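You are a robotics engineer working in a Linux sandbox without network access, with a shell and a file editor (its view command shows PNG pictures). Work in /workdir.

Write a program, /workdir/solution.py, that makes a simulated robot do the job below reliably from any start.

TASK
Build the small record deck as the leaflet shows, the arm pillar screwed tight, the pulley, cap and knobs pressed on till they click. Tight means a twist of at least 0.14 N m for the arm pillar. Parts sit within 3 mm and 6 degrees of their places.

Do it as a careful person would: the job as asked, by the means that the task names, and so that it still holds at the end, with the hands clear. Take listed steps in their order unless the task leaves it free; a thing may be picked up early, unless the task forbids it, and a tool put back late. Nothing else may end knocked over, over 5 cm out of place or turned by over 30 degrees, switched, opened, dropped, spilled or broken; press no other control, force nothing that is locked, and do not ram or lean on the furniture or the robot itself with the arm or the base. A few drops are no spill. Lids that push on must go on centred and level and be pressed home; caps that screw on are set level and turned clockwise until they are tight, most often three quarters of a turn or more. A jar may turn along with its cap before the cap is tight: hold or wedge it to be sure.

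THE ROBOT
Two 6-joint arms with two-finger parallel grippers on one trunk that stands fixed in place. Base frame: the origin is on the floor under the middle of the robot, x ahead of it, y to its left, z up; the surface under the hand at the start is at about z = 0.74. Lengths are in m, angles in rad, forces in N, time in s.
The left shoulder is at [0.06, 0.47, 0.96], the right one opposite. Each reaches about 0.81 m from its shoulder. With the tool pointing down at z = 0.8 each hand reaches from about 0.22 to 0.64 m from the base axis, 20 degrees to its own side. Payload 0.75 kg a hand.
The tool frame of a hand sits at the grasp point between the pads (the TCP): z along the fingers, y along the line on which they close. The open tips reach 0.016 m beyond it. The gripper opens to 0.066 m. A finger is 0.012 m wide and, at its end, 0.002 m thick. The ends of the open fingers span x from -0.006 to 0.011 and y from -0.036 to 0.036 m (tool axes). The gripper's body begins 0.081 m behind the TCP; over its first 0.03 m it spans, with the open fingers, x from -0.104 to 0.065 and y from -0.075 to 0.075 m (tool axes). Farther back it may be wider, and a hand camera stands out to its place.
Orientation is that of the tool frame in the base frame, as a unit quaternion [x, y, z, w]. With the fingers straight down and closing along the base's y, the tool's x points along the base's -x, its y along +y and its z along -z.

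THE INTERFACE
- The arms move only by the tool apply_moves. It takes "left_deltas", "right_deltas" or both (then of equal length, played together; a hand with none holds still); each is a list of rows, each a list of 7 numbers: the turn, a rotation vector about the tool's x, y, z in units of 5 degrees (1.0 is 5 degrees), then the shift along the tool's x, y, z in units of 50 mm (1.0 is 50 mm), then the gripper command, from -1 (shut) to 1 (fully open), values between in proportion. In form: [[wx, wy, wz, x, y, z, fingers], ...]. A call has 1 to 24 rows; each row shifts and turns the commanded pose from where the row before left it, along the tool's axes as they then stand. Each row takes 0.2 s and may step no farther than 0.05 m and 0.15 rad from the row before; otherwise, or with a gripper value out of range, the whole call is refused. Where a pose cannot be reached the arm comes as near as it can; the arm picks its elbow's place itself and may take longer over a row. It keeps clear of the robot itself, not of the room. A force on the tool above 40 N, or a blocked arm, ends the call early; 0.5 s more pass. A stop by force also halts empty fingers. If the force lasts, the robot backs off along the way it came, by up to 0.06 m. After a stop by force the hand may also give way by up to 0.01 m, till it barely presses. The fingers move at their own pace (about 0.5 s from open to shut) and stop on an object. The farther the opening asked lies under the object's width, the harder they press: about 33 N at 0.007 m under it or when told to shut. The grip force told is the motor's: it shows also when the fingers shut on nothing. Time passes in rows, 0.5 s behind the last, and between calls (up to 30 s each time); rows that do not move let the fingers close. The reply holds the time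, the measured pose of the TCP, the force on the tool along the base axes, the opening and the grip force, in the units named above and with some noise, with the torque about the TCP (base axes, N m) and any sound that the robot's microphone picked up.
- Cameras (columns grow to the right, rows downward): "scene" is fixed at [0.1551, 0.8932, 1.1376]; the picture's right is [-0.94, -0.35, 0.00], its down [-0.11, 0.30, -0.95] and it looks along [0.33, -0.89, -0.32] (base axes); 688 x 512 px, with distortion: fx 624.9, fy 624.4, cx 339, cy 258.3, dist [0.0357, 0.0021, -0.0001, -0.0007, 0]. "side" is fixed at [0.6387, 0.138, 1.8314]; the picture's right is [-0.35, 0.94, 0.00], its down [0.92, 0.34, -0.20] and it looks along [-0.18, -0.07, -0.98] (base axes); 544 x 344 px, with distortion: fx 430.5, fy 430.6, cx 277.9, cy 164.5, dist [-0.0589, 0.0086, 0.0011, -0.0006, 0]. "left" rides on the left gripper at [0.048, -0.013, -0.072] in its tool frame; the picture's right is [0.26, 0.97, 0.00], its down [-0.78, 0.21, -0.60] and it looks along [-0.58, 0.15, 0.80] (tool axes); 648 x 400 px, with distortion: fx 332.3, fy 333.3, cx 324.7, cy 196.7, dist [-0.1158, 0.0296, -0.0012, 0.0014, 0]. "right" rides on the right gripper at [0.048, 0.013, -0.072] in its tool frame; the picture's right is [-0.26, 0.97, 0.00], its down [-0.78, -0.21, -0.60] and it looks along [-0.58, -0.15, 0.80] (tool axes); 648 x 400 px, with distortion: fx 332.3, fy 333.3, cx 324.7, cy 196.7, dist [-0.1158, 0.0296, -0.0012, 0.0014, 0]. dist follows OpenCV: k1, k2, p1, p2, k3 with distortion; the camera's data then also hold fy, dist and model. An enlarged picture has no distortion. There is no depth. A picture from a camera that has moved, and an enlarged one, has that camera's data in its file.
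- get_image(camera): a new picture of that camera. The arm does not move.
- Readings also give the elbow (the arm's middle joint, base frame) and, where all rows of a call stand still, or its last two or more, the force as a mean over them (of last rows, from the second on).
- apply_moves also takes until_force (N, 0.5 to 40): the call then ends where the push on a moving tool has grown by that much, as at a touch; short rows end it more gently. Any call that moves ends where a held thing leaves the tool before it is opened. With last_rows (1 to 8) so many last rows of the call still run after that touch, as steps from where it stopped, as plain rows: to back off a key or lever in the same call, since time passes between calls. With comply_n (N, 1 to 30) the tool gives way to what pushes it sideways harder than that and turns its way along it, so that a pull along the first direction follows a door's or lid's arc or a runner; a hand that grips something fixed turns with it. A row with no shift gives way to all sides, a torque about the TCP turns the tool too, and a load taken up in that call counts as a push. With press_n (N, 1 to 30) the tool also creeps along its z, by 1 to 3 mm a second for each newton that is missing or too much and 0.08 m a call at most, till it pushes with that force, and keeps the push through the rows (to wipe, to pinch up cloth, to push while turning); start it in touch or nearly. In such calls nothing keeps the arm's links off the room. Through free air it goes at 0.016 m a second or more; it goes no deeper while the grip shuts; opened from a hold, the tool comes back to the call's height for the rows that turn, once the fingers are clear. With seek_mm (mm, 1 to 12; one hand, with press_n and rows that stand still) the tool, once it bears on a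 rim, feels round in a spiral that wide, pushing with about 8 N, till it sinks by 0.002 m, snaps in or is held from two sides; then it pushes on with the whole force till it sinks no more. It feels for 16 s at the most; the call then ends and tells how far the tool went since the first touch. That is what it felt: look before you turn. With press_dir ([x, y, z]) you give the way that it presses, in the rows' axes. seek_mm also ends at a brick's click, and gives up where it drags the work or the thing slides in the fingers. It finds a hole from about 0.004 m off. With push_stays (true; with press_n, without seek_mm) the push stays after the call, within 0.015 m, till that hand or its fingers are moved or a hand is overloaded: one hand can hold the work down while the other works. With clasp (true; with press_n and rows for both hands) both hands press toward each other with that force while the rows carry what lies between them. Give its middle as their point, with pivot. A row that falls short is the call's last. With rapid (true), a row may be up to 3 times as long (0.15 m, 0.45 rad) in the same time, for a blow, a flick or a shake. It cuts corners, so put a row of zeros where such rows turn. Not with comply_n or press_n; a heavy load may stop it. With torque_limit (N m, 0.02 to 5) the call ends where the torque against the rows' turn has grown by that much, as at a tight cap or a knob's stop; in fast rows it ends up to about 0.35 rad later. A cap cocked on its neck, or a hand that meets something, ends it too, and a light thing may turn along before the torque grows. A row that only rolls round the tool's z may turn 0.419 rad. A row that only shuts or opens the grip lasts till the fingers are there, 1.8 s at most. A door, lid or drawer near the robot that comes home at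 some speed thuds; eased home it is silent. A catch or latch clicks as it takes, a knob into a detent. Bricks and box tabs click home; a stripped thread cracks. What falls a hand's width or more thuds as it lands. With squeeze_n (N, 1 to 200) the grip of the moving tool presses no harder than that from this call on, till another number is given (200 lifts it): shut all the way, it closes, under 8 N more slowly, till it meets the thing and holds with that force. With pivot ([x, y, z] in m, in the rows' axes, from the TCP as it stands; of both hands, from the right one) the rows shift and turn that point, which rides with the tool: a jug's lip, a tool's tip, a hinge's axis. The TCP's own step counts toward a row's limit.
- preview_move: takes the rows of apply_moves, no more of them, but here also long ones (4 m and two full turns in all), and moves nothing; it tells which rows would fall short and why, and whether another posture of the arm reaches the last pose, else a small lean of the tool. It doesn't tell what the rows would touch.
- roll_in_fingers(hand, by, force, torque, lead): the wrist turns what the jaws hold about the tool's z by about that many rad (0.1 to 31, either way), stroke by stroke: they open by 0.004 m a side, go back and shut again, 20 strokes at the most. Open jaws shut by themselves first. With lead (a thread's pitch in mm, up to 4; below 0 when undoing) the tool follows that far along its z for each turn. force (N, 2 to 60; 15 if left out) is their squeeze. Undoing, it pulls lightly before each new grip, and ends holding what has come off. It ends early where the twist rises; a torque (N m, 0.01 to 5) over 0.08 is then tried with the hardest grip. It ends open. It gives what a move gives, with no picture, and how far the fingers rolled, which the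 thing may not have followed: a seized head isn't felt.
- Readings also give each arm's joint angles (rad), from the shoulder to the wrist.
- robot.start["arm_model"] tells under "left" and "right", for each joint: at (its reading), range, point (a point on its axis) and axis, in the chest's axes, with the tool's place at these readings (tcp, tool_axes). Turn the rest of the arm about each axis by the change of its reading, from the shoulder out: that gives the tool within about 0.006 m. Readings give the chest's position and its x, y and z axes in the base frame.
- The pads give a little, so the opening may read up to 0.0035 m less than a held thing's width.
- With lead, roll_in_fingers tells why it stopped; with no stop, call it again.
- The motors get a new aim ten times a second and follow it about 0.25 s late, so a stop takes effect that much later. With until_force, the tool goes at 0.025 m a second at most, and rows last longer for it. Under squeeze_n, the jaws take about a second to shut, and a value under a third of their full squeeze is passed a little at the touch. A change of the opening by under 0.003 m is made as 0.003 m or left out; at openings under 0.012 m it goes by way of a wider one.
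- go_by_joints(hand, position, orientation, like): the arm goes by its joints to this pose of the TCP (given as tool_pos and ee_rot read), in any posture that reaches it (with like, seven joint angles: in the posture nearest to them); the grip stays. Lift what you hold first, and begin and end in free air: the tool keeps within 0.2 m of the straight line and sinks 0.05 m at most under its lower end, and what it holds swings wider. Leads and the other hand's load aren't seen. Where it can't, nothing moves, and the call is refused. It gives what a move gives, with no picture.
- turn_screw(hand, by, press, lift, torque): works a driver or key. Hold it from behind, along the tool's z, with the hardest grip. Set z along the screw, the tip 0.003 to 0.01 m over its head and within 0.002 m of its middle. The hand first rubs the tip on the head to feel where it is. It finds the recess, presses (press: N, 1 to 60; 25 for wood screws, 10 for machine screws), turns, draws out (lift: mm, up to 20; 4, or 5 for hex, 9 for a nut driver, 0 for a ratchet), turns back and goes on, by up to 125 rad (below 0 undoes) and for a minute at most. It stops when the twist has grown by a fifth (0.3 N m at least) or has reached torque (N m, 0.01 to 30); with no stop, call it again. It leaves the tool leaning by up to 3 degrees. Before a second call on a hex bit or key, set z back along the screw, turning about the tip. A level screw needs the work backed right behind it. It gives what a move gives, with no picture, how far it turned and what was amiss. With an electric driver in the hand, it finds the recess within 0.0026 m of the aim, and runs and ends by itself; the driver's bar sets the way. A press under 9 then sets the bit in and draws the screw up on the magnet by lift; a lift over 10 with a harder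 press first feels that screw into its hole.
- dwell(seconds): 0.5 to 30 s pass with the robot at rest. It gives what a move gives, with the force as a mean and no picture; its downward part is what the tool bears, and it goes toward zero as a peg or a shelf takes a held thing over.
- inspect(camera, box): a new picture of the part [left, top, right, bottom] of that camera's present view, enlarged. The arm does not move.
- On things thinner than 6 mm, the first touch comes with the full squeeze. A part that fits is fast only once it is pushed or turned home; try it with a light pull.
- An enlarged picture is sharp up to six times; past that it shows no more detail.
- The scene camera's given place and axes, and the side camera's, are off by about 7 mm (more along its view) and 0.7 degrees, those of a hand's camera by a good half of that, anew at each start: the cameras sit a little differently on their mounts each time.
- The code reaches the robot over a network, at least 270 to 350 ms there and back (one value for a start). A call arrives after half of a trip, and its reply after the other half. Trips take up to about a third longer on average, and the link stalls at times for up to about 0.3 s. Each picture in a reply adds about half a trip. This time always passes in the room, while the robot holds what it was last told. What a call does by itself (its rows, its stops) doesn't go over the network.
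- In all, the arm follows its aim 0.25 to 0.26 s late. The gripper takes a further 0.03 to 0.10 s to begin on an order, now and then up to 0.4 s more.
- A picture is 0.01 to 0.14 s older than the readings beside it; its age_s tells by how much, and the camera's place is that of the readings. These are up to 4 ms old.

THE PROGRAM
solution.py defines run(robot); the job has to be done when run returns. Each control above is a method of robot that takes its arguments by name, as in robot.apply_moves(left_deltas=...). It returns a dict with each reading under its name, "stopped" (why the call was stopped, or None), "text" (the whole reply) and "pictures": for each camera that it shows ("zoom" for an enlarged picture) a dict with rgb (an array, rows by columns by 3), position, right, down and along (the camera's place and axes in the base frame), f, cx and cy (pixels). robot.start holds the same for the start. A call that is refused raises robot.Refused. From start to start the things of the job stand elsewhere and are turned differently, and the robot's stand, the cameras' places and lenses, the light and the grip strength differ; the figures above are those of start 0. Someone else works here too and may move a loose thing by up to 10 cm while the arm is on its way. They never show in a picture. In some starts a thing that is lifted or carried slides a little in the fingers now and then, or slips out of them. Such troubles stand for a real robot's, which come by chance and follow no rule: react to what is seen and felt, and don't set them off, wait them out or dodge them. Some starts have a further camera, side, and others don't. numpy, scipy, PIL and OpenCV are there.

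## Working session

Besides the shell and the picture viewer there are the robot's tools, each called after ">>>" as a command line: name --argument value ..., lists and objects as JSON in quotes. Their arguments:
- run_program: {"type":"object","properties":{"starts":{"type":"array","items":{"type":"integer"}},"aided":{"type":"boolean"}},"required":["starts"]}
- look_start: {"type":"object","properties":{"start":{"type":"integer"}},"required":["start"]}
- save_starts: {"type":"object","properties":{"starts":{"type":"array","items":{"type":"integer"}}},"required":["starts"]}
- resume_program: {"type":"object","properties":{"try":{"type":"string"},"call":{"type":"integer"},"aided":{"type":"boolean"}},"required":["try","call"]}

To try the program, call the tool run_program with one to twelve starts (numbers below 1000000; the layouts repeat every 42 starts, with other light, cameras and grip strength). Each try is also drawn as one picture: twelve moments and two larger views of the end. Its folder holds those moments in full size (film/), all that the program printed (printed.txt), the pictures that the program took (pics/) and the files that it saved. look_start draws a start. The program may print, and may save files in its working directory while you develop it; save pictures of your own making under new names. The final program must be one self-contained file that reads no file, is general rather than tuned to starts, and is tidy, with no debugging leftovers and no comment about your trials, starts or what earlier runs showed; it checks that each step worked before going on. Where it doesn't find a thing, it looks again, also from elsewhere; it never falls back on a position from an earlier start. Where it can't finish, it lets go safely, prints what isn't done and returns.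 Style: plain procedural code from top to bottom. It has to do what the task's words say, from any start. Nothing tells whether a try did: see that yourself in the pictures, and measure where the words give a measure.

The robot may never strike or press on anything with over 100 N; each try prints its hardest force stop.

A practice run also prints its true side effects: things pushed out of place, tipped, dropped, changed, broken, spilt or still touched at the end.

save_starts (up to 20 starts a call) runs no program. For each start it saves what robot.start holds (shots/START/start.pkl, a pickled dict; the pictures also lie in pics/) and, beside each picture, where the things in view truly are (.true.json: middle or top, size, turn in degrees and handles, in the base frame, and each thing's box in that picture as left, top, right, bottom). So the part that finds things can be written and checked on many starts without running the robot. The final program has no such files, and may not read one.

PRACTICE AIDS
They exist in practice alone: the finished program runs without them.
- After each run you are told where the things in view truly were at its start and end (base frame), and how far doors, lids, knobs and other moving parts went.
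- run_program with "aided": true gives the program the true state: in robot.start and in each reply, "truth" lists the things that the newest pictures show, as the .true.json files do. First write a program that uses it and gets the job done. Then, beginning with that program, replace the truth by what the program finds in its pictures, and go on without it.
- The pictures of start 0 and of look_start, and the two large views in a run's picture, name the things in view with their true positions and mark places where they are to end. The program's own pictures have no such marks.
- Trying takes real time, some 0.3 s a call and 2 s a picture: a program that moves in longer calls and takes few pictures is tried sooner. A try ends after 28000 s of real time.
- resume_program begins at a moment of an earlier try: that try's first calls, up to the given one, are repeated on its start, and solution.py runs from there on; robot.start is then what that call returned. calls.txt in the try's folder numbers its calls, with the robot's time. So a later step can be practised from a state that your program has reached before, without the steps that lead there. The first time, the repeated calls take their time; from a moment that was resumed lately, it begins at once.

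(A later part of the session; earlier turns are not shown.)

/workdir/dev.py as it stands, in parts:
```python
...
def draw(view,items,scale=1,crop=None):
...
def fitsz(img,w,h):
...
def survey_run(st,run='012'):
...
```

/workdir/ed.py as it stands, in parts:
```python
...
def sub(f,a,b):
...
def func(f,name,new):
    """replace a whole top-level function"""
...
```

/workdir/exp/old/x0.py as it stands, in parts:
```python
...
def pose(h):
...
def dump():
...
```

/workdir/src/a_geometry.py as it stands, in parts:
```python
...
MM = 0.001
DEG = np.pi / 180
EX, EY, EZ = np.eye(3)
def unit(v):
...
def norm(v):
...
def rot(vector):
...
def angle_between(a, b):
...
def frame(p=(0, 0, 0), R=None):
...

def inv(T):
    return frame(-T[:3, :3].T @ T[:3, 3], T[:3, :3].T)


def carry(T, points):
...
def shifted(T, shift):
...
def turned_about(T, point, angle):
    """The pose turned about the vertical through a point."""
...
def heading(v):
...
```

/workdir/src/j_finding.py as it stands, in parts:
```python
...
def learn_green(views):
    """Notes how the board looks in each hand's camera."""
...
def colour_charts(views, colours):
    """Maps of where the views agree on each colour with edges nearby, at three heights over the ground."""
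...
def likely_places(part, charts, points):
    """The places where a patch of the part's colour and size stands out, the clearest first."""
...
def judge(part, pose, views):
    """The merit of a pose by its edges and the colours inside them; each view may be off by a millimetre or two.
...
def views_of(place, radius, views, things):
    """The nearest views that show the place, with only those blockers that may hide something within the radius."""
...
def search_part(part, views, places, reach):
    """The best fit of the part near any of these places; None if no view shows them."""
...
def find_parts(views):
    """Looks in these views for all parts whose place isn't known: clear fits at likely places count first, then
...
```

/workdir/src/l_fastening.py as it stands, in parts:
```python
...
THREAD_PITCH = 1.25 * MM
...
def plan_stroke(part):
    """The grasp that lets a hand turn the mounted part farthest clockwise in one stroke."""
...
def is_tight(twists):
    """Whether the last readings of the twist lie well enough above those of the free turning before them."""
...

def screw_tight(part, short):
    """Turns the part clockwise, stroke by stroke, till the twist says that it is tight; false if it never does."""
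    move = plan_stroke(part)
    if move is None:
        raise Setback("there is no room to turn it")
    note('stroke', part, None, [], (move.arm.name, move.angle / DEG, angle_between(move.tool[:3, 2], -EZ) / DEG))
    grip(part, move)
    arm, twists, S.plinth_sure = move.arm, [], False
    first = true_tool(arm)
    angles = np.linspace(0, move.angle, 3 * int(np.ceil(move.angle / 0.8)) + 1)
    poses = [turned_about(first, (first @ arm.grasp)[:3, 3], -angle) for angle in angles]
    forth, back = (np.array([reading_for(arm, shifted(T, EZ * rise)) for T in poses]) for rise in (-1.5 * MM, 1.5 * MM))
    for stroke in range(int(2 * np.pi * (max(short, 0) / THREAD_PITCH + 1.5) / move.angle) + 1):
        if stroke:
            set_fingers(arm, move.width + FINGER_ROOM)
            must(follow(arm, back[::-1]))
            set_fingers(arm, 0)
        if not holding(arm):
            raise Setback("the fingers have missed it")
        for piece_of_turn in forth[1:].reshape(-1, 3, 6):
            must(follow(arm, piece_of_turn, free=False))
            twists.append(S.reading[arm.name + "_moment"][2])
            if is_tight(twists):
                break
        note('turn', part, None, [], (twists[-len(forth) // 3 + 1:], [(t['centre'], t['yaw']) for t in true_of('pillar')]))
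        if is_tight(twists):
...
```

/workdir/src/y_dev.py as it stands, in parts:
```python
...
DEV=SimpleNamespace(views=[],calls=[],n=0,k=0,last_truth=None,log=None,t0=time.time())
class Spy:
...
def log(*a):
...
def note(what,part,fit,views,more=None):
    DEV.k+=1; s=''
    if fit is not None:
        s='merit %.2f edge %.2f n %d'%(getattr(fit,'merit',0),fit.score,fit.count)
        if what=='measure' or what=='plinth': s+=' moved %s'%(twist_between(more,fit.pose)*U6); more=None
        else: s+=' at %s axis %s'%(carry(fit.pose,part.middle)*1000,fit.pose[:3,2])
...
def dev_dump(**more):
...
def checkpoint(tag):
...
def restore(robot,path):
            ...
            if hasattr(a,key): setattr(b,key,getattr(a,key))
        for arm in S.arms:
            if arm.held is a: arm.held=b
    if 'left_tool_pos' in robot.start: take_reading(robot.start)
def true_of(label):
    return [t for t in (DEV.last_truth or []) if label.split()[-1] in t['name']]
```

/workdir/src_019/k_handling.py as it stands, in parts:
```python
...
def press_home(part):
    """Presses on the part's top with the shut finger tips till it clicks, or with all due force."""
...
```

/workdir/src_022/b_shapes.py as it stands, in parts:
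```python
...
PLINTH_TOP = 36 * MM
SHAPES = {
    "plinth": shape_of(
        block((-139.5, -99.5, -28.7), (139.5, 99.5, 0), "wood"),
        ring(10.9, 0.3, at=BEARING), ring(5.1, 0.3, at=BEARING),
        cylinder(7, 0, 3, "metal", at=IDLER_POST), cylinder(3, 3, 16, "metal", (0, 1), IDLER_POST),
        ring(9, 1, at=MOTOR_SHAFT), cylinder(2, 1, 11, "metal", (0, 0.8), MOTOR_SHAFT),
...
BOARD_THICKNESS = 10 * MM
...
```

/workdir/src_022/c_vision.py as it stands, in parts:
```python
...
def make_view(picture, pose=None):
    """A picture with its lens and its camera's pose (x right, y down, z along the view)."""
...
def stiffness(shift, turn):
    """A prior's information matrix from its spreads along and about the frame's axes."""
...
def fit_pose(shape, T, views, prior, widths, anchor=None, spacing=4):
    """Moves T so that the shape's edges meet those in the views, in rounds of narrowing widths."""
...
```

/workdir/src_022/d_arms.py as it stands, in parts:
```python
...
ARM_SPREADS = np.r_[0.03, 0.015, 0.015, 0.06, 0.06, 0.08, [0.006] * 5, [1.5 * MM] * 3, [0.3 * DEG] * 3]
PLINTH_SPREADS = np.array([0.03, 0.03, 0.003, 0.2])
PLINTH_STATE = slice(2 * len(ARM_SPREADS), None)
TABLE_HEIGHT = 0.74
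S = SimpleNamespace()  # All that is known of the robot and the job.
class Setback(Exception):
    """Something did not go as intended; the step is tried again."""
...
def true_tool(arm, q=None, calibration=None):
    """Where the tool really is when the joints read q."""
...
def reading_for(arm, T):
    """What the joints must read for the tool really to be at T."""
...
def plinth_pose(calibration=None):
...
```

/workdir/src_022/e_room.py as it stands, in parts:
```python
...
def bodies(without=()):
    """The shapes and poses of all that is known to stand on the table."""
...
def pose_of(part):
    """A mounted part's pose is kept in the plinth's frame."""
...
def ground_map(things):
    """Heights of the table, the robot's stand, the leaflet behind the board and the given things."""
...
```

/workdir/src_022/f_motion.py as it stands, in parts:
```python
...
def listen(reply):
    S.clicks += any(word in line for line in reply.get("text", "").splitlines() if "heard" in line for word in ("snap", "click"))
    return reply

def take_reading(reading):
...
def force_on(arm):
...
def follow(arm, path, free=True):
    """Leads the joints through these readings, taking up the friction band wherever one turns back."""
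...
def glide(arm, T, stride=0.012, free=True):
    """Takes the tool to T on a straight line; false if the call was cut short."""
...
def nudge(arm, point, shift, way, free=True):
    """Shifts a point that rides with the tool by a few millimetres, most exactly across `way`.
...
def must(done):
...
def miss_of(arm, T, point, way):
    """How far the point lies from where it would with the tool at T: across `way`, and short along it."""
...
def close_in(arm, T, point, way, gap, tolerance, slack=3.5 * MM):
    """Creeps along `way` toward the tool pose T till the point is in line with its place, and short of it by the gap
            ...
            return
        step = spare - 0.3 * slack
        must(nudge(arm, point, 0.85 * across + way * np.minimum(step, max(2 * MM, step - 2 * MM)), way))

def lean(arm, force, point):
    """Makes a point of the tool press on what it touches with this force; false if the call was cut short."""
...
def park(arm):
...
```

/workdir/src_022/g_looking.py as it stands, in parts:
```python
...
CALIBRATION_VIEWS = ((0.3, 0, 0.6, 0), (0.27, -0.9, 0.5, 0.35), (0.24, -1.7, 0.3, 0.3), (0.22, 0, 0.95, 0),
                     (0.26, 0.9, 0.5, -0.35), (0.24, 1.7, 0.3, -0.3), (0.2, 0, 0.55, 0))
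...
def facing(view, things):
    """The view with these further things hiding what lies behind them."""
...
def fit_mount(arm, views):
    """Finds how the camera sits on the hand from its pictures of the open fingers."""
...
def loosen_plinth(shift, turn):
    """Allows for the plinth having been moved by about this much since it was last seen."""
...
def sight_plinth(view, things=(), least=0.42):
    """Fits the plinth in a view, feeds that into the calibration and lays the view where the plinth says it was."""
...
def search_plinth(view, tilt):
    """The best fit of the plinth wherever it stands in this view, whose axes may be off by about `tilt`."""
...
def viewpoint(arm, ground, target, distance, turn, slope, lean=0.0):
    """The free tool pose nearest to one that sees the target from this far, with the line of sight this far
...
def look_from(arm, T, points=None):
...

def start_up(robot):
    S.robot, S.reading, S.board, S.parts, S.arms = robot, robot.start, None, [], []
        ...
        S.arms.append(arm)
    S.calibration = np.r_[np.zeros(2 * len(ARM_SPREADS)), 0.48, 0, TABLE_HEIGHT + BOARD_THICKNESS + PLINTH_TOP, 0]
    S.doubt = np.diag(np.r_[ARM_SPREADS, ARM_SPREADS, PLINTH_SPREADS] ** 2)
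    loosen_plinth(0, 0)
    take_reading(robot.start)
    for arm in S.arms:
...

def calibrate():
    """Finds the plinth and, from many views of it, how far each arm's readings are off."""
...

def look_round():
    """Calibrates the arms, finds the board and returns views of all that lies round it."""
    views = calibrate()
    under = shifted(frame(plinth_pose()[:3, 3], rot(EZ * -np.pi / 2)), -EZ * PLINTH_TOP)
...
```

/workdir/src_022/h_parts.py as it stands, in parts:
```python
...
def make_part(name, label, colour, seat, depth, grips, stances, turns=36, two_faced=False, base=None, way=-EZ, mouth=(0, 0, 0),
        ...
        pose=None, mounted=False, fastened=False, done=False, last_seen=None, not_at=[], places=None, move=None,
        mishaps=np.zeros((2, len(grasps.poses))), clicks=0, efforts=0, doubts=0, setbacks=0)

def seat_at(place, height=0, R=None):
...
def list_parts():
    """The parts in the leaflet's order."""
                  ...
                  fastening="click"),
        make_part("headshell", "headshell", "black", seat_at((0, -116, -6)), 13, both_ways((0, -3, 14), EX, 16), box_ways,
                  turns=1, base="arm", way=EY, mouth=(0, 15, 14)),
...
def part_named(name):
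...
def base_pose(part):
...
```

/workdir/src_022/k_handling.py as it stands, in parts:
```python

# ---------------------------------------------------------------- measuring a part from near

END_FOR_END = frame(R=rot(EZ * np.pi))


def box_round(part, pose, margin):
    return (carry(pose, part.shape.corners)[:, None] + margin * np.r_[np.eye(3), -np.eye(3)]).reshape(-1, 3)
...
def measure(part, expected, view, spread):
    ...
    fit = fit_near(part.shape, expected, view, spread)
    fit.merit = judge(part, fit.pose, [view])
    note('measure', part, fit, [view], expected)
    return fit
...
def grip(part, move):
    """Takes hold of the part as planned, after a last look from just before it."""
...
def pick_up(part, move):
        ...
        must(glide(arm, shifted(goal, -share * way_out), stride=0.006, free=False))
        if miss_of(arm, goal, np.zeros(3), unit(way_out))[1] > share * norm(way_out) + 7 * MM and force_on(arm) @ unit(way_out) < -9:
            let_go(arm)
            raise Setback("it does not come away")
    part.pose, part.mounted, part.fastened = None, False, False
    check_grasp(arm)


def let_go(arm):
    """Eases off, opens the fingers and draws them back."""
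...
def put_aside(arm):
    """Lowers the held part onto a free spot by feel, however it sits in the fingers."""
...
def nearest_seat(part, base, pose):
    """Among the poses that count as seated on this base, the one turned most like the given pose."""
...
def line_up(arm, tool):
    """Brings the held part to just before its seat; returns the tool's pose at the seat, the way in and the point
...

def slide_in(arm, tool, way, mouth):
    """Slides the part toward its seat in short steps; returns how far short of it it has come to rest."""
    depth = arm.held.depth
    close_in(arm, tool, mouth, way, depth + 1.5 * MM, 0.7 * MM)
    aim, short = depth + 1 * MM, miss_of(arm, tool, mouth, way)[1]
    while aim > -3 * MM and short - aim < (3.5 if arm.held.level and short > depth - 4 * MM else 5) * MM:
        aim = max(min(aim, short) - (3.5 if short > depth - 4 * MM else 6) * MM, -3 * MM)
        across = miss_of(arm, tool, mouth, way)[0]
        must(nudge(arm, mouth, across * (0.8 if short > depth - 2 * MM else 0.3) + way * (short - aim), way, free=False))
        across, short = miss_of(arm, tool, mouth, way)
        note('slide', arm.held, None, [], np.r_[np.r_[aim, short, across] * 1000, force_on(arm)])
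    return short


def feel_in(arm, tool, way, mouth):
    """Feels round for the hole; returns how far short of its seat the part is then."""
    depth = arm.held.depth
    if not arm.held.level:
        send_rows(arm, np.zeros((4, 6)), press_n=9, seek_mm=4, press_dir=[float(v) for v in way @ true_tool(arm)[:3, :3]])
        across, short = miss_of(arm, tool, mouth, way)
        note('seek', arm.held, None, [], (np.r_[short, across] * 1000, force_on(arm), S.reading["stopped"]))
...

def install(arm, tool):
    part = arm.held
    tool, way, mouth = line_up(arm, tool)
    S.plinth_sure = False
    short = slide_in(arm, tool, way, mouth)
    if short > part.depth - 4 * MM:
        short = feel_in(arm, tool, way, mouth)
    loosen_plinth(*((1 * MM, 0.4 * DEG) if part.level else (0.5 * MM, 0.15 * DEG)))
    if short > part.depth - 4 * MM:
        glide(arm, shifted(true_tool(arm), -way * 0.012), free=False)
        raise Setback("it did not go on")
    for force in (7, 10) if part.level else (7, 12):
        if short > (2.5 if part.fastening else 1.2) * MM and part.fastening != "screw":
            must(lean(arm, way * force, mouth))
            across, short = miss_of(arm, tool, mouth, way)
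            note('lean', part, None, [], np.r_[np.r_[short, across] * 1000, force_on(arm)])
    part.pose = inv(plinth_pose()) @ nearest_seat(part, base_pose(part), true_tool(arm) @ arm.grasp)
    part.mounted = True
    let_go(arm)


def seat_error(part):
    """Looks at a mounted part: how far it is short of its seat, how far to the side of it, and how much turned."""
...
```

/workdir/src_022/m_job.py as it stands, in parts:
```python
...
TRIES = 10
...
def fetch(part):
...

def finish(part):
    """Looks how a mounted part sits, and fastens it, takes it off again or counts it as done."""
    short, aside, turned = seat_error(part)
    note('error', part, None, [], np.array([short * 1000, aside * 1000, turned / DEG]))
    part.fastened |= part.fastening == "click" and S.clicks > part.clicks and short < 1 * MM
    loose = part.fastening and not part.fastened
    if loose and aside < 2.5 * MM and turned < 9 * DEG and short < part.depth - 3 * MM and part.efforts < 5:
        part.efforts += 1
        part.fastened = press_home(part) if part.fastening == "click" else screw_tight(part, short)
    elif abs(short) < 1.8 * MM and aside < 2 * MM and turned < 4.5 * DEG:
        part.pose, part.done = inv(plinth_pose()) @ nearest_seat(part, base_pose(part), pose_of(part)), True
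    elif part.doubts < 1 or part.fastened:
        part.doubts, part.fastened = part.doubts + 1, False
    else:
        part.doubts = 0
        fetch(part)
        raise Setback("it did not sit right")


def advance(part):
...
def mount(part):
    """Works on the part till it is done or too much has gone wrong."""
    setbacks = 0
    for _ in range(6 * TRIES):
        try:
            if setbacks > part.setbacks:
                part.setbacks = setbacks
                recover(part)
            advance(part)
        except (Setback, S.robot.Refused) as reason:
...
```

```bash
cd /workdir && python3 - <<'EOF'
from ed import *
# listening
sub('f','''    S.clicks += any(word in line for line in reply.get("text", "").splitlines() if "heard" in line for word in ("snap", "click"))
''','''    """Counts the parts that are heard to click home, less those that pop off again."""
    sounds = " ".join(line for line in reply.get("text", "").splitlines() if "heard" in line)
    S.clicks += ("snap" in sounds or "click" in sounds) - ("pop" in sounds)
''')
# contact guard
sub('f','''            return
        step = spare''','''            return
        if force_on(arm) @ way < -17 and spare > 3 * MM:
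            raise Setback("something is in the way")
        step = spare''')
sub('k','''    fit.merit = judge(part, fit.pose, [view])
    note('measure\'''','''    fit.merit = max(judge(part, fit.pose, [view]), 0.55 * fit.score)  # In the hand's shadow its colour can't be trusted.
    note('measure\'''')
sub('k',"force_on(arm) @ unit(way_out) < -9:","force_on(arm) @ unit(way_out) < -14:")
func('k','slide_in','''def slide_in(arm, tool, way, mouth):
    """Slides the part toward its seat in short steps; returns how far short of it it has come to rest."""
    part = arm.held
    across, short = miss_of(arm, tool, mouth, way)
    for step in range(24):
        if step == 0 or (step < 8 and short > part.depth - 0.5 * MM and norm(across) > 1 * MM):
            close_in(arm, tool, mouth, way, part.depth + 1 * MM, 0.6 * MM, 2 * MM)
            across, short = miss_of(arm, tool, mouth, way)
            aim = short
        before, entering = short, short > part.depth - 4 * MM
        aim = max(min(aim, short) - (2 if entering else 6) * MM, min(short, 0) - 3 * MM)
        share = 0.8 if short > part.depth - 1.5 * MM else 0.3
        must(nudge(arm, mouth, across * share + way * (short - aim), way, free=aim > part.depth))
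        across, short = miss_of(arm, tool, mouth, way)
        note('slide', arm.held, None, [], np.r_[np.r_[aim, short, across] * 1000, force_on(arm)])
        base_has_moved = part.level and -8 * MM < short < min(-1.5 * MM, before - 0.7 * MM)
        if short - aim > (3.5 if part.level and entering else 5) * MM or (aim < -2.9 * MM and not base_has_moved):
            break
    return short
''')
func('k','install','''def install(arm, tool):
    part = arm.held
    tool, way, mouth = line_up(arm, tool)
    S.plinth_sure = False
    short = slide_in(arm, tool, way, mouth)
    if short > part.depth - 4 * MM:
        short = feel_in(arm, tool, way, mouth)
    loosen_plinth(*((1.5 * MM, 0.6 * DEG) if part.level else (0.5 * MM, 0.15 * DEG)))
    for force in (7, 10) if part.level else (7, 12):
        if (2.5 if part.fastening else 1.2) * MM < short < part.depth - 4 * MM and part.fastening != "screw":
            must(lean(arm, way * force, mouth))
            across, short = miss_of(arm, tool, mouth, way)
            note('lean', part, None, [], np.r_[np.r_[short, across] * 1000, force_on(arm)])
    if short > (8.5 if part.fastening == "screw" else 4.5) * MM and S.clicks == part.clicks:
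        lean(arm, np.zeros(3), mouth)
        glide(arm, shifted(true_tool(arm), -way * (part.depth - short + 0.012)), stride=0.006, free=False)
        raise Setback("it did not go on")
    part.pose = inv(plinth_pose()) @ nearest_seat(part, base_pose(part), true_tool(arm) @ arm.grasp)
    part.mounted = True
    let_go(arm)
''')
sub('h',"seat_at((0, -116, -6))","seat_at((0, -115.5, -6))")
func('l','screw_tight','''def screw_tight(part, short):
    """Turns the part clockwise, stroke by stroke, till the twist says that it is tight; false if it never does."""
    move, twists = plan_stroke(part), []
    if move is None:
        raise Setback("there is no room to turn it")
    note('stroke', part, None, [], (move.arm.name, move.angle / DEG, angle_between(move.tool[:3, 2], -EZ) / DEG))
    arm, S.plinth_sure, sinking = move.arm, False, THREAD_PITCH * move.angle / (2 * np.pi)
    angles = np.linspace(0, move.angle, 3 * int(np.ceil(move.angle / 0.8)) + 1)[1:]
    for _ in range(int((max(short, 0) + 1.5 * THREAD_PITCH) / sinking) + 1):
        grip(part, move)
        first, middle = shifted(true_tool(arm), -EZ * 1.5 * MM), (true_tool(arm) @ arm.grasp)[:3, 3]
        for piece_of_turn in np.reshape([reading_for(arm, turned_about(first, middle, -angle)) for angle in angles], (-1, 3, 6)):
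            must(follow(arm, piece_of_turn, free=False))
            twists.append(S.reading[arm.name + "_moment"][2])
            if is_tight(twists):
                break
        note('turn', part, None, [], (twists[-len(angles) // 3:], [(t['centre'], t['yaw']) for t in true_of('pillar')]))
        drift = np.r_[(true_tool(arm) @ arm.grasp)[:2, 3], middle[2] - sinking] - pose_of(part)[:3, 3]
        part.pose, move.tool = inv(plinth_pose()) @ shifted(pose_of(part), drift), shifted(move.tool, drift)
        let_go(arm)
        if is_tight(twists):
            break
    loosen_plinth(2.5 * MM, 1 * DEG)
    return is_tight(twists)
''')
func('m','finish','''def finish(part):
    """Looks how a mounted part sits, and fastens it, takes it off again or counts it as done."""
    short, aside, turned = seat_error(part)
    note('error', part, None, [], np.array([short * 1000, aside * 1000, turned / DEG]))
    part.fastened |= part.fastening == "click" and S.clicks > part.clicks
    loose = part.fastening and not part.fastened
    if loose and aside < 2.5 * MM and turned < 9 * DEG and short < part.depth - 3 * MM and part.efforts < 5:
        part.efforts += 1
        part.fastened = press_home(part) if part.fastening == "click" else screw_tight(part, short)
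    elif -2.8 * MM < short < (2.8 if part.fastening else 1.8) * MM and aside < 2.5 * MM and turned < 5 * DEG:
        part.pose, part.done = inv(plinth_pose()) @ nearest_seat(part, base_pose(part), pose_of(part)), True
    elif part.doubts < 1 or part.fastened:
        part.doubts += 1
        part.fastened &= part.fastening == "click"
    else:
        part.doubts = 0
        fetch(part)
        raise Setback("it did not sit right")
''')
sub('m','''            let_go(arm)
        arm.mishaps''','''            let_go(arm)
            seat = base_pose(part) @ part.seat
            if part.pose is None and norm(part.last_seen - seat[:3, 3]) < 0.05:
                part.pose, part.mounted = inv(plinth_pose()) @ seat, True  # It may have stayed on its seat.
        arm.mishaps''')
func('g','calibrate','''def calibrate(camera):
    """Finds the plinth with this camera and then, from many views of it, how far each arm's readings are off."""
    height = TABLE_HEIGHT + BOARD_THICKNESS + PLINTH_TOP
    S.board, S.calibration = None, np.r_[np.zeros(2 * len(ARM_SPREADS)), 0.48, 0, height, 0]
    S.doubt = np.diag(np.r_[ARM_SPREADS, ARM_SPREADS, PLINTH_SPREADS] ** 2)
    coarse = plinth_seen_by(camera)
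    S.calibration[PLINTH_STATE] = *coarse[:2, 3], height, heading(coarse[:3, 0])
    loosen_plinth(0, 0)
    views = []
    for arm in S.arms[::-1]:
        poses = [viewpoint(arm, ground_map(bodies()), plinth_pose()[:3, 3], *way) for way in CALIBRATION_VIEWS]
        own = [look_from(arm, T) for T in poses if T is not None]
        fit_mount(arm, own)
        views += own
        for view in own:
            sight_plinth(view)
    scores = [sum(fit_pose(SHAPES["plinth"], plinth_pose() @ turn, [view], stiffness(1 * MM, 0.005), [1 * MM, 0.5 * MM]).score
                  for view in views) for turn in (np.eye(4), END_FOR_END)]
    if scores[1] > scores[0]:
        for state in (S.calibration, S.prior[0]):
            state[-1] += np.pi
        S.sightings = []
    seen_by = [view.arm.name for view in views if sight_plinth(view)]
    note('calibrated', None, None, [], (scores, len(seen_by)))
    if min(seen_by.count(arm.name) for arm in S.arms) < 3:
        raise Setback("the plinth cannot be found")
    return views
''')
sub('g','''def start_up(robot):''','''def plinth_seen_by(camera):
    """Roughly where the plinth stands, wherever that is, as the scene camera or a hand's camera shows it."""
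    for arm in S.arms:
        if arm.name == camera:
            return search_plinth(look_from(arm, viewpoint(arm, ground_map(bodies()), plinth_pose()[:3, 3], 0.38, 0, 0.6)), 0.06).pose
        park(arm)
    return search_plinth(make_view(S.robot.get_image(camera=camera)["pictures"][camera]), 0.012).pose


def start_up(robot):''')
sub('g','''    S.calibration = np.r_[np.zeros(2 * len(ARM_SPREADS)), 0.48, 0, TABLE_HEIGHT + BOARD_THICKNESS + PLINTH_TOP, 0]
    S.doubt = np.diag(np.r_[ARM_SPREADS, ARM_SPREADS, PLINTH_SPREADS] ** 2)
    loosen_plinth(0, 0)
    take_reading''','''    take_reading''')
sub('g','''def look_round():
    """Calibrates the arms, finds the board and returns views of all that lies round it."""
    views = calibrate()''','''def look_round(camera):
    """Calibrates the arms, finds the board and returns views of all that lies round it."""
    views = calibrate(camera)''')
sub('k','''            for arm in S.arms:
                park(arm)
            coarse = search_plinth(make_view(S.robot.get_image(camera="scene")["pictures"]["scene"]), 0.012).pose
            old = S.calibration[PLINTH_STATE]
''','''            coarse, old = plinth_seen_by("scene"), S.calibration[PLINTH_STATE]
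''')
sub('k','''END_FOR_END = frame(R=rot(EZ * np.pi))


''','')
sub('k','''# ---------------------------------------------------------------- measuring a part from near

''','''# ---------------------------------------------------------------- measuring a part from near

''')
sub('a','''def inv(T):''','''END_FOR_END = np.diag([-1.0, -1, 1, 1])


def inv(T):''')
s=open('/workdir/src/m_job.py').read()
s+='''

def get_ready():
    """Looks the table over; if the plinth isn't found with one camera, the next one is tried."""
    for camera in ("scene", "right", "left"):
        try:
            views = look_round(camera)
        except (Setback, S.robot.Refused) as reason:
            print("looking round: %s" % reason)
            continue
        learn_green(views)
        S.parts = list_parts()
        find_parts(views)
        note('found', None, None, views, ['%s %.2f' % (p.name[:4], p.fit.merit) for p in S.parts if p.pose is not None])
        return


def build():
    """Mounts the parts in the leaflet's order, then looks again at those that only rest on their seats."""
    for part in S.parts:
        note('checkpoint', part, None, [])
        mount(part)
        if not part.done:
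            return
    for part in map(part_named, ("weight", "counterweight", "headshell")):
        part.done = False
        mount(part)


def clear_hands():
    for arm in sorted(S.arms, key=lambda arm: arm.held is None):
        for _ in range(3):
            try:
                if arm.held:
                    put_aside(arm)
                park(arm)
                break
            except (Setback, S.robot.Refused) as reason:
                print("%s hand: %s" % (arm.name, reason))


def run(robot):
    start_up(robot)
    get_ready()
    build()
    clear_hands()
    faults = [part.label + (" is not in its place" if not part.done else " is not known to be fast")
              for part in S.parts or list_parts() if not part.done or (part.fastening and not part.fastened)]
    print("Not done: " + "; ".join(faults) if faults else "The record deck is built.")
'''
open('/workdir/src/m_job.py','w').write(s)
sub('m','''    setbacks = 0
    for _ in range(6 * TRIES):
        try:
            if setbacks > part.setbacks:
                part.setbacks = setbacks
                recover(part)
''','''    setbacks = recoveries = 0
    for _ in range(6 * TRIES):
        try:
            if setbacks > recoveries:
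                recoveries = setbacks
                recover(part)
''')
sub('h',", doubts=0, setbacks=0)",", doubts=0)")
s=open('/workdir/src/y_dev.py').read()
s=s.replace('''    DEV.k+=1; s=\'\'
''','''    if what=='checkpoint':
        take_reading(S.robot.dwell(seconds=0.5)); return checkpoint('%d%s'%([p is part for p in S.parts].index(True),part.name))
    if what=='found': DEV.views=views; dev_dump(board=S.board); DEV.views=views=[]
    DEV.k+=1; s=\'\'
''')
s=s.replace('''def true_of(label):''','''def dev_run(robot,job):
    robot=Spy(robot)
    try: job(robot)
    except Exception: log(traceback.format_exc()); print('CRASH')
    pickle.dump((DEV.calls),open('calls.pkl','wb'))
def true_of(label):''')
open('/workdir/src/y_dev.py','w').write(s)
open('/workdir/exp/run_a.py','w').write('''whole_job=run
def run(robot): dev_run(robot,whole_job)
''')
EOF
head -8 src/k_handling.py; ./mk exp/run_a.py; (./py exp/d6.py 2 3 5 6 7 9 > /tmp/d6a.txt &  ./py exp/d6.py 10 11 13 14 15 16 > /tmp/d6b.txt; wait; cat /tmp/d6a.txt /tmp/d6b.txt)
```

```text
# ---------------------------------------------------------------- measuring a part from near

def box_round(part, pose, margin):
    return (carry(pose, part.shape.corners)[:, None] + margin * np.r_[np.eye(3), -np.eye(3)]).reshape(-1, 3)


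2382 solution.py
2 36s pull 0.71 idle 0.67 spin 0.61 plat 0.60 [BAD 7mm 1/0] rest 0.55 pill 0.62 arm 0.61 cap 0.69 head 0.59 coun 0.57 weig 0.77 knob 0.58 [BAD 6mm 35/36] knob 0.56
3 31s pull 0.65 idle 0.62 spin 0.61 plat 0.73 rest 0.54 pill 0.65 arm 0.53 cap 0.67 head 0.61 coun 0.55 weig 0.51 knob 0.46 knob 0.40
5 33s pull 0.65 idle 0.78 spin 0.66 plat 0.70 rest 0.46 pill 0.57 arm 0.58 cap 0.67 head 0.55 coun 0.58 weig 0.61 knob 0.58 knob 0.48
6 33s pull 0.58 idle 0.71 spin 0.60 plat 0.68 rest 0.44 pill 0.47 arm 0.49 cap 0.49 head 0.45 coun 0.38 [BAD 6mm 88/0] weig 0.55 knob 0.47 knob 0.46
7 53s pull 0.51 idle 0.72 spin 0.57 plat 0.63 rest 0.49 pill 0.54 arm 0.51 cap 0.61 head 0.49 coun 0.37 weig 0.57 knob 0.36 knob 0.29
9 34s pull 0.47 idle 0.53 spin 0.52 plat 0.70 rest 0.54 pill 0.63 arm 0.56 cap 0.72 head 0.57 coun 0.58 weig 0.67 knob 0.50 knob 0.44
10 59s pull 0.48 idle 0.73 spin 0.57 plat 0.72 rest 0.45 pill 0.40 arm 0.48 cap 0.38 head 0.41 coun 0.47 weig 0.49 knob 0.37 knob 0.33
11 48s pull 0.61 idle 0.73 spin 0.65 plat 0.72 rest 0.54 pill 0.65 arm 0.58 cap 0.64 head 0.55 coun 0.64 weig 0.75 knob 0.35 knob 0.34
13 32s pull 0.60 idle 0.51 spin 0.42 plat 0.70 rest 0.49 pill 0.53 arm 0.52 cap 0.59 head 0.42 coun 0.42 weig 0.59 knob 0.53 knob 0.41
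14 38s pull 0.55 idle 0.70 spin 0.64 plat 0.69 rest 0.46 pill 0.43 arm 0.41 cap 0.54 head 0.53 coun 0.40 weig 0.47 knob 0.43 knob 0.34
15 53s pull 0.58 idle 0.73 spin 0.29 [BAD 648mm 88/0] plat 0.68 rest 0.54 pill 0.55 arm 0.59 cap 0.64 head 0.58 coun 0.55 weig 0.64 knob 0.75 knob 0.46
16 39s pull 0.68 idle 0.63 spin 0.61 plat 0.73 rest 0.52 pill 0.57 arm 0.53 cap 0.54 head 0.65 coun 0.49 weig 0.65 knob 0.41 knob 0.32
```

```bash
cd /workdir
cat > exp/f3.py <<'EOF'
from dev import *
views,truth,e,off=survey_run(15); S.parts=list_parts(); learn_green(views)
t=[t for t in truth if t['name']=='spindle'][0]; print(t['centre'],t['tilt'],t['yaw'],carry(inv(S.board),t['centre']))
part=part_named('spindle')
charts, points = colour_charts([facing(view, bodies()[2:]) for view in views], {'metal'})
pl=likely_places(part,charts,points); print(len(pl),[(i,round(norm((p-t['centre'])[:2])*1000)) for i,p in enumerate(pl) if norm((p-t['centre'])[:2])<0.04])
place=t['centre']*(1,1,0)+EZ*0.75
fit=search_part(part,views,[place],16*MM); print(fit.merit,fit.score,carry(fit.pose,part.middle),fit.pose[:3,2])
own=views_of(place,0.08,views,[])
cv2.imwrite('/tmp/a.png',np.hstack([fitsz(draw(v,[(part.shape,fit.pose)],2,60),300,200)[:150] for v in own[:3]]))
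EOF
./py exp/f3.py
```

```text
[0.309 0.294 0.778] 0 -128.0 [-0.336 -0.169  0.025]
128 [(3, 27)]
0.6572690466960192 0.7362429276921761 [0.309 0.294 0.778] [-0.006  0.005  1.   ]
```

>>> run_program --starts '[1,5,6,7,9,10,11,12]' --aided true

```text
start 1: the program ran to its end; ended at 2874 s after 1362 calls; force stops 0; side effects: none; picture: runs/025_start1/film.png
truly, at the start (base frame, m): deck plinth middle [0.489, 0.027, 0.776], turned 81.0 degrees; idler wheel middle [0.462, 0.237, 0.756], turned 170.0 degrees; platter spindle middle [0.348, 0.369, 0.785], turned -132.0 degrees; deck platter middle [0.517, 0.392, 0.767], turned -51.0 degrees; record weight middle [0.593, -0.319, 0.758], turned 2.0 degrees; arm rest middle [0.428, -0.315, 0.776], turned -90.0 degrees; tone arm middle [0.511, -0.175, 0.77], turned -90.0 degrees; counterweight middle [0.318, -0.298, 0.762], turned -134.0 degrees; headshell middle [0.505, -0.217, 0.76], turned -9.0 degrees; motor pulley middle [0.336, -0.065, 0.757], turned -76.0 degrees; arm pillar middle [0.517, -0.297, 0.763], turned 99.0 degrees; pivot cap middle [0.591, -0.242, 0.757], turned 136.0 degrees; deck knob middle [0.368, -0.383, 0.751], turned -174.0 degrees; deck knob middle [0.397, -0.324, 0.758], turned -107.0 degrees; record deck parts board middle [0.473, 0.02, 0.756], turned -90.0 degrees
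truly, at the end (base frame, m): deck plinth middle [0.49, 0.026, 0.776], turned 81.0 degrees; idler wheel middle [0.431, -0.031, 0.795], turned -169.0 degrees; platter spindle middle [0.478, 0.003, 0.799], turned -100.0 degrees; deck platter middle [0.478, 0.003, 0.807], turned -120.0 degrees; record weight middle [0.478, 0.003, 0.832], turned 34.0 degrees; arm rest middle [0.526, 0.127, 0.798], turned -99.0 degrees; tone arm middle [0.489, 0.132, 0.818], turned 80.0 degrees; counterweight middle [0.427, 0.143, 0.818], turned 80.0 degrees; headshell middle [0.566, 0.119, 0.814], turned 79.0 degrees; arm pillar middle [0.452, 0.139, 0.811], turned -138.0 degrees; pivot cap middle [0.452, 0.139, 0.833], turned 127.0 degrees; deck knob middle [0.578, 0.069, 0.796], turned -85.0 degrees; deck knob middle [0.545, -0.101, 0.796], turned -35.0 degrees
arm rest: it is no longer where it was
volume knob: it is no longer where it was
The record deck is built.

start 5: the program ran to its end; ended at 1581 s after 839 calls; force stops 0; side effects: none; picture: runs/025_start5/film.png
truly, at the start (base frame, m): deck plinth middle [0.465, -0.04, 0.776], turned -90.0 degrees; idler wheel middle [0.375, 0.249, 0.756], turned -88.0 degrees; platter spindle middle [0.326, 0.288, 0.785], turned 83.0 degrees; deck platter middle [0.515, 0.257, 0.767], turned -94.0 degrees; record weight middle [0.632, -0.34, 0.758], turned -83.0 degrees; arm rest middle [0.43, -0.375, 0.776], turned -90.0 degrees; tone arm middle [0.513, -0.235, 0.77], turned -90.0 degrees; counterweight middle [0.515, -0.357, 0.762], turned -117.0 degrees; headshell middle [0.379, -0.366, 0.76], turned -149.0 degrees; motor pulley middle [0.612, -0.085, 0.757], turned 35.0 degrees; arm pillar middle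 [0.573, -0.357, 0.763], turned -104.0 degrees; pivot cap middle [0.568, -0.285, 0.757], turned -176.0 degrees; deck knob middle [0.304, 0.042, 0.753], turned 102.0 degrees; deck knob middle [0.366, -0.261, 0.758], turned 120.0 degrees; record deck parts board middle [0.475, -0.04, 0.756], turned -90.0 degrees
truly, at the end (base frame, m): deck plinth middle [0.464, -0.041, 0.776], turned -91.0 degrees; idler wheel middle [0.514, 0.024, 0.795], turned -3.0 degrees; platter spindle middle [0.473, -0.017, 0.799], turned 133.0 degrees; deck platter middle [0.473, -0.017, 0.807], turned -94.0 degrees; record weight middle [0.473, -0.016, 0.832], turned -2.0 degrees; arm rest middle [0.443, -0.146, 0.798], turned -92.0 degrees; tone arm middle [0.48, -0.147, 0.818], turned -91.0 degrees; counterweight middle [0.543, -0.147, 0.818], turned -91.0 degrees; headshell middle [0.402, -0.146, 0.814], turned -90.0 degrees; motor pulley middle [0.487, 0.034, 0.795], turned 42.0 degrees; arm pillar middle [0.518, -0.147, 0.811], turned -113.0 degrees; pivot cap middle [0.518, -0.147, 0.833], turned -157.0 degrees; deck knob middle [0.391, 0.077, 0.796], turned 9.0 degrees; deck knob middle [0.383, -0.096, 0.796], turned 140.0 degrees
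tone arm: it did not go on
The record deck is built.

start 6: the program ran to its end; ended at 1658 s after 860 calls; force stops 0; side effects: none; picture: runs/025_start6/film.png
truly, at the start (base frame, m): deck plinth middle [0.515, -0.09, 0.776], turned -90.0 degrees; idler wheel middle [0.372, 0.2, 0.756], turned 108.0 degrees; platter spindle middle [0.376, 0.321, 0.775], turned -150.0 degrees; deck platter middle [0.622, 0.186, 0.767], turned -92.0 degrees; record weight middle [0.68, -0.395, 0.758], turned 78.0 degrees; arm rest middle [0.48, -0.425, 0.776], turned -90.0 degrees; tone arm middle [0.563, -0.285, 0.77], turned -90.0 degrees; counterweight middle [0.378, -0.427, 0.762], turned -86.0 degrees; headshell middle [0.512, -0.347, 0.76], turned -145.0 degrees; motor pulley middle [0.419, 0.096, 0.757], turned -173.0 degrees; arm pillar middle [0.429, -0.344, 0.763], turned 37.0 degrees; pivot cap middle [0.607, -0.407, 0.757], turned -90.0 degrees; deck knob middle [0.354, -0.337, 0.753], turned -38.0 degrees; deck knob middle [0.421, -0.416, 0.758], turned -36.0 degrees; record deck parts board middle [0.525, -0.09, 0.756], turned -90.0 degrees
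truly, at the end (base frame, m): deck plinth middle [0.514, -0.092, 0.776], turned -91.0 degrees; platter spindle middle [0.523, -0.067, 0.799], turned -4.0 degrees; deck platter middle [0.523, -0.067, 0.807], turned -82.0 degrees; record weight middle [0.523, -0.067, 0.832], turned 147.0 degrees; arm rest middle [0.492, -0.196, 0.798], turned -92.0 degrees; tone arm middle [0.53, -0.197, 0.818], turned -92.0 degrees; counterweight middle [0.592, -0.199, 0.818], turned 88.0 degrees; headshell middle [0.452, -0.194, 0.814], turned -94.0 degrees; arm pillar middle [0.567, -0.198, 0.811], turned -123.0 degrees; pivot cap middle [0.567, -0.198, 0.833], turned -40.0 degrees; deck knob middle [0.442, 0.027, 0.796], turned 154.0 degrees; deck knob middle [0.433, -0.146, 0.796], turned -7.0 degrees
speed knob: it did not go on
speed knob: a pose is out of the arm's reach
The record deck is built.

start 7: the program ran to its end; ended at 596 s after 287 calls; force stops 0; side effects: none; picture: runs/025_start7/film.png
truly, at the start (base frame, m): deck plinth middle [0.489, -0.043, 0.776], turned -4.0 degrees; idler wheel middle [0.36, 0.228, 0.756], turned -90.0 degrees; platter spindle middle [0.338, 0.341, 0.785], turned 33.0 degrees; deck platter middle [0.519, 0.257, 0.767], turned 151.0 degrees; record weight middle [0.534, -0.371, 0.758], turned 170.0 degrees; arm rest middle [0.422, -0.367, 0.776], turned -90.0 degrees; tone arm middle [0.506, -0.228, 0.77], turned -90.0 degrees; counterweight middle [0.381, -0.368, 0.762], turned 47.0 degrees; headshell middle [0.526, -0.316, 0.76], turned -3.0 degrees; motor pulley middle [0.327, 0.122, 0.757], turned 173.0 degrees; arm pillar middle [0.46, -0.305, 0.763], turned 171.0 degrees; pivot cap middle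 [0.582, -0.28, 0.757], turned 77.0 degrees; deck knob middle [0.298, -0.384, 0.751], turned -76.0 degrees; deck knob middle [0.589, -0.319, 0.758], turned 112.0 degrees; record deck parts board middle [0.469, -0.033, 0.756], turned -90.0 degrees
truly, at the end (base frame, m): deck plinth middle [0.489, -0.043, 0.776], turned -4.0 degrees; idler wheel middle [0.427, 0.01, 0.795], turned -75.0 degrees; platter spindle middle [0.465, -0.033, 0.799], turned 70.0 degrees; deck platter middle [0.464, -0.033, 0.807], turned 87.0 degrees; record weight middle [0.534, -0.371, 0.758], turned 170.0 degrees; arm rest middle [0.592, -0.07, 0.798], turned 175.0 degrees; tone arm middle [0.506, -0.228, 0.77], turned -90.0 degrees; counterweight middle [0.381, -0.368, 0.762], turned 47.0 degrees; headshell middle [0.526, -0.316, 0.76], turned -3.0 degrees; arm pillar middle [0.458, -0.304, 0.763], turned 149.0 degrees; pivot cap middle [0.582, -0.28, 0.757], turned 77.0 degrees; deck knob middle [0.298, -0.384, 0.751], turned -76.0 degrees; deck knob middle [0.59, -0.319, 0.758], turned 112.0 degrees; record deck parts board middle [0.469, -0.033, 0.756], turned -90.0 degrees; record deck leaflet middle [0.788, -0.14, 0.873], turned -82.0 degrees
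CRASH

start 9: the program ran to its end; ended at 1941 s after 970 calls; force stops 0; side effects: none; picture: runs/025_start9/film.png
truly, at the start (base frame, m): deck plinth middle [0.415, -0.09, 0.776], turned -90.0 degrees; idler wheel middle [0.288, 0.299, 0.756], turned -20.0 degrees; platter spindle middle [0.348, 0.296, 0.785], turned -155.0 degrees; deck platter middle [0.511, 0.235, 0.767], turned 1.0 degrees; record weight middle [0.58, -0.434, 0.758], turned -112.0 degrees; arm rest middle [0.38, -0.425, 0.776], turned -90.0 degrees; tone arm middle [0.463, -0.285, 0.77], turned -90.0 degrees; counterweight middle [0.319, -0.318, 0.762], turned 64.0 degrees; headshell middle [0.28, -0.434, 0.76], turned -163.0 degrees; motor pulley middle [0.528, 0.088, 0.757], turned -16.0 degrees; arm pillar middle [0.527, -0.422, 0.763], turned -84.0 degrees; pivot cap middle [0.412, -0.367, 0.757], turned -2.0 degrees; deck knob middle [0.605, -0.087, 0.751], turned -64.0 degrees; deck knob middle [0.567, -0.338, 0.758], turned -24.0 degrees; record deck parts board middle [0.425, -0.09, 0.756], turned -90.0 degrees
truly, at the end (base frame, m): deck plinth middle [0.413, -0.091, 0.776], turned -91.0 degrees; idler wheel middle [0.463, -0.026, 0.795], turned -121.0 degrees; platter spindle middle [0.421, -0.066, 0.799], turned 110.0 degrees; deck platter middle [0.421, -0.067, 0.807], turned 1.0 degrees; record weight middle [0.421, -0.067, 0.832], turned -63.0 degrees; arm rest middle [0.391, -0.196, 0.798], turned -92.0 degrees; tone arm middle [0.429, -0.196, 0.818], turned -92.0 degrees; counterweight middle [0.491, -0.198, 0.818], turned 88.0 degrees; headshell middle [0.351, -0.194, 0.814], turned -91.0 degrees; arm pillar middle [0.466, -0.197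, 0.811], turned -40.0 degrees; pivot cap middle [0.466, -0.197, 0.833], turned 8.0 degrees; deck knob middle [0.332, -0.146, 0.796], turned -120.0 degrees; deck knob middle [0.34, 0.027, 0.796], turned 16.0 degrees
spindle: it did not go on
spindle: it did not go on
The record deck is built.

start 10: the program ran to its end; ended at 699 s after 314 calls; force stops 0; side effects: none; picture: runs/025_start10/film.png
truly, at the start (base frame, m): deck plinth middle [0.491, -0.019, 0.776], turned 2.0 degrees; idler wheel middle [0.415, 0.366, 0.751], turned -137.0 degrees; platter spindle middle [0.328, 0.243, 0.785], turned 61.0 degrees; deck platter middle [0.582, 0.3, 0.766], turned 67.0 degrees; record weight middle [0.57, -0.375, 0.758], turned -90.0 degrees; arm rest middle [0.43, -0.375, 0.776], turned -90.0 degrees; tone arm middle [0.513, -0.235, 0.77], turned -90.0 degrees; counterweight middle [0.519, -0.347, 0.762], turned 126.0 degrees; headshell middle [0.458, -0.362, 0.76], turned -177.0 degrees; motor pulley middle [0.307, 0.023, 0.747], turned 90.0 degrees; arm pillar middle [0.388, -0.364, 0.763], turned 61.0 degrees; pivot cap middle [0.617, -0.331, 0.757], turned -80.0 degrees; deck knob middle [0.297, -0.339, 0.751], turned 83.0 degrees; deck knob middle [0.36, -0.257, 0.758], turned 150.0 degrees; record deck parts board middle [0.475, -0.04, 0.756], turned -90.0 degrees
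truly, at the end (base frame, m): deck plinth middle [0.491, -0.019, 0.776], turned 2.0 degrees; idler wheel middle [0.424, 0.027, 0.795], turned 77.0 degrees; platter spindle middle [0.466, -0.012, 0.799], turned -10.0 degrees; deck platter middle [0.466, -0.012, 0.807], turned 30.0 degrees; record weight middle [0.57, -0.375, 0.758], turned -90.0 degrees; arm rest middle [0.596, -0.036, 0.798], turned 2.0 degrees; tone arm middle [0.513, -0.235, 0.77], turned -90.0 degrees; counterweight middle [0.519, -0.347, 0.762], turned 126.0 degrees; headshell middle [0.458, -0.362, 0.76], turned -177.0 degrees; arm pillar middle [0.389, -0.362, 0.763], turned 56.0 degrees; pivot cap middle [0.617, -0.331, 0.757], turned -80.0 degrees; deck knob middle [0.297, -0.339, 0.751], turned 83.0 degrees; deck knob middle [0.36, -0.257, 0.758], turned 150.0 degrees; record deck parts board middle [0.475, -0.04, 0.756], turned -90.0 degrees
arm pillar: no hand can bring it to its place
CRASH

start 11: the program ran to its end; ended at 1795 s after 865 calls; force stops 0; side effects: none; picture: runs/025_start11/film.png
truly, at the start (base frame, m): deck plinth middle [0.561, -0.019, 0.776], turned -173.0 degrees; idler wheel middle [0.36, 0.252, 0.754], turned -116.0 degrees; platter spindle middle [0.368, 0.338, 0.785], turned -60.0 degrees; deck platter middle [0.577, 0.343, 0.767], turned 157.0 degrees; record weight middle [0.482, -0.247, 0.758], turned -60.0 degrees; arm rest middle [0.48, -0.325, 0.776], turned -90.0 degrees; tone arm middle [0.563, -0.185, 0.77], turned -90.0 degrees; counterweight middle [0.433, -0.2, 0.762], turned -88.0 degrees; headshell middle [0.554, -0.3, 0.76], turned -42.0 degrees; motor pulley middle [0.576, 0.165, 0.757], turned 4.0 degrees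; arm pillar middle [0.668, -0.259, 0.763], turned 53.0 degrees; pivot cap middle [0.386, -0.292, 0.757], turned 26.0 degrees; deck knob middle [0.673, -0.37, 0.758], turned -14.0 degrees; deck knob middle [0.635, -0.331, 0.758], turned 76.0 degrees; record deck parts board middle [0.525, 0.01, 0.756], turned -90.0 degrees
truly, at the end (base frame, m): deck plinth middle [0.562, -0.02, 0.776], turned -171.0 degrees; platter spindle middle [0.588, -0.025, 0.799], turned 68.0 degrees; deck platter middle [0.588, -0.024, 0.807], turned 175.0 degrees; record weight middle [0.588, -0.025, 0.832], turned -4.0 degrees; arm rest middle [0.456, -0.016, 0.798], turned -172.0 degrees; tone arm middle [0.461, -0.053, 0.818], turned -172.0 degrees; counterweight middle [0.47, -0.115, 0.818], turned 8.0 degrees; headshell middle [0.451, 0.024, 0.814], turned -173.0 degrees; motor pulley middle [0.64, -0.031, 0.795], turned 35.0 degrees; arm pillar middle [0.467, -0.09, 0.811], turned -100.0 degrees; pivot cap middle [0.467, -0.09, 0.833], turned 35.0 degrees; deck knob middle [0.495, 0.051, 0.796], turned 27.0 degrees; deck knob middle [0.667, 0.071, 0.796], turned 96.0 degrees
The record deck is built.

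start 12: the program ran to its end; ended at 6735 s after 2846 calls; force stops 0; side effects: none; picture: runs/025_start12/film.png
truly, at the start (base frame, m): deck plinth middle [0.482, 0.057, 0.776], turned 113.0 degrees; idler wheel middle [0.376, 0.368, 0.756], turned 158.0 degrees; platter spindle middle [0.326, 0.43, 0.785], turned 34.0 degrees; deck platter middle [0.515, 0.325, 0.767], turned -90.0 degrees; record weight middle [0.578, -0.254, 0.758], turned -177.0 degrees; arm rest middle [0.43, -0.275, 0.776], turned -90.0 degrees; tone arm middle [0.513, -0.135, 0.77], turned -90.0 degrees; counterweight middle [0.634, -0.256, 0.762], turned -150.0 degrees; headshell middle [0.36, -0.241, 0.76], turned -146.0 degrees; motor pulley middle [0.308, 0.031, 0.747], turned -167.0 degrees; arm pillar middle [0.535, -0.182, 0.763], turned 100.0 degrees; pivot cap middle [0.382, -0.176, 0.757], turned -76.0 degrees; deck knob middle [0.347, -0.3, 0.758], turned -49.0 degrees; deck knob middle [0.316, -0.189, 0.758], turned -174.0 degrees; record deck parts board middle [0.475, 0.06, 0.756], turned -90.0 degrees
truly, at the end (base frame, m): deck plinth middle [0.482, 0.057, 0.776], turned 112.0 degrees; idler wheel middle [0.462, -0.022, 0.795], turned -158.0 degrees; platter spindle middle [0.485, 0.031, 0.799], turned 68.0 degrees; deck platter middle [0.484, 0.031, 0.807], turned -117.0 degrees; record weight middle [0.578, -0.254, 0.758], turned -177.0 degrees; arm rest middle [0.461, 0.162, 0.798], turned 112.0 degrees; tone arm middle [0.426, 0.148, 0.818], turned 112.0 degrees; counterweight middle [0.86, -0.243, 0.752], turned -179.0 degrees; headshell middle [0.498, 0.177, 0.814], turned 112.0 degrees; arm pillar middle [0.392, 0.134, 0.811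], turned -143.0 degrees; pivot cap middle [0.392, 0.134, 0.833], turned 0.0 degrees; deck knob middle [0.347, -0.3, 0.758], turned -49.0 degrees; deck knob middle [0.316, -0.189, 0.758], turned -174.0 degrees
headshell: it is no longer where it was
headshell: it did not go on
headshell: it did not go on
headshell: it did not go on
counterweight: no hand can bring it to its place
counterweight: no hand can bring it to its place
counterweight: no hand can bring it to its place
counterweight: no hand can bring it to its place
counterweight: no hand can bring it to its place
counterweight: no hand can bring it to its place
counterweight: no hand can bring it to its place
counterweight: no hand can bring it to its place
counterweight: no hand can bring it to its place
counterweight: no hand can bring it to its place
counterweight: no hand can bring it to its place
Not done: counterweight is not in its place; record weight is not in its place; speed knob is not in its place; volume knob is not in its place
```

```bash
cd /workdir; for s in 7 10; do tail -n 14 runs/025_start$s/log.txt | cut -c1-150 | grep -v '\^\^' | tail -n 7; done; python3 exp/tr.py 025_start12 counterweight | head; grep -n "CHECKPOINT\|SETBACK" runs/025_start12/log.txt | ./sq | sed -n '8,16p'
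```

```text
    places, ahead = stop_overs(part, ground)
  File "solution.py", line 1429, in stop_overs
    for spot in free_spots(part, ground):
  File "solution.py", line 1421, in free_spots
    chosen.append(spots[unease.argmin(), :3])
ValueError: attempt to get argmin of an empty sequence

    places, ahead = stop_overs(part, ground)
  File "solution.py", line 1429, in stop_overs
    for spot in free_spots(part, ground):
  File "solution.py", line 1421, in free_spots
    chosen.append(spots[unease.argmin(), :3])
ValueError: attempt to get argmin of an empty sequence

1 [ 634. -256.  762.] rel [-347.5  -17.6  -24. ] yaw -150.0 tilt 0
479 [ 734. -246.  752.] rel [-375.9 -118.8  -34. ] yaw 1.0 tilt 112
480 [ 860. -243.  752.] rel [-420.3 -236.8  -34. ] yaw -179.0 tilt 12
481 [ 860. -243.  752.] rel [-420.3 -236.8  -34. ] yaw -179.0 tilt 11
326: 542 1488 CHECKPOINT 7cap 542
372: 592 1595 CHECKPOINT 8headshell 592
394: 626 1663 #381 SETBACK headshell it is no longer where it was
487: 740 1874 #474 SETBACK headshell it did not go on
563: 825 2033 #550 SETBACK headshell it did not go on
649: 918 2205 #636 SETBACK headshell it did not go on
694: 984 2339 CHECKPOINT 9counterweight 984
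775:1162 2683 #761 SETBACK counterweight no hand can bring it to its place
854:1328 3007 #840 SETBACK counterweight no hand can bring it to its place
```

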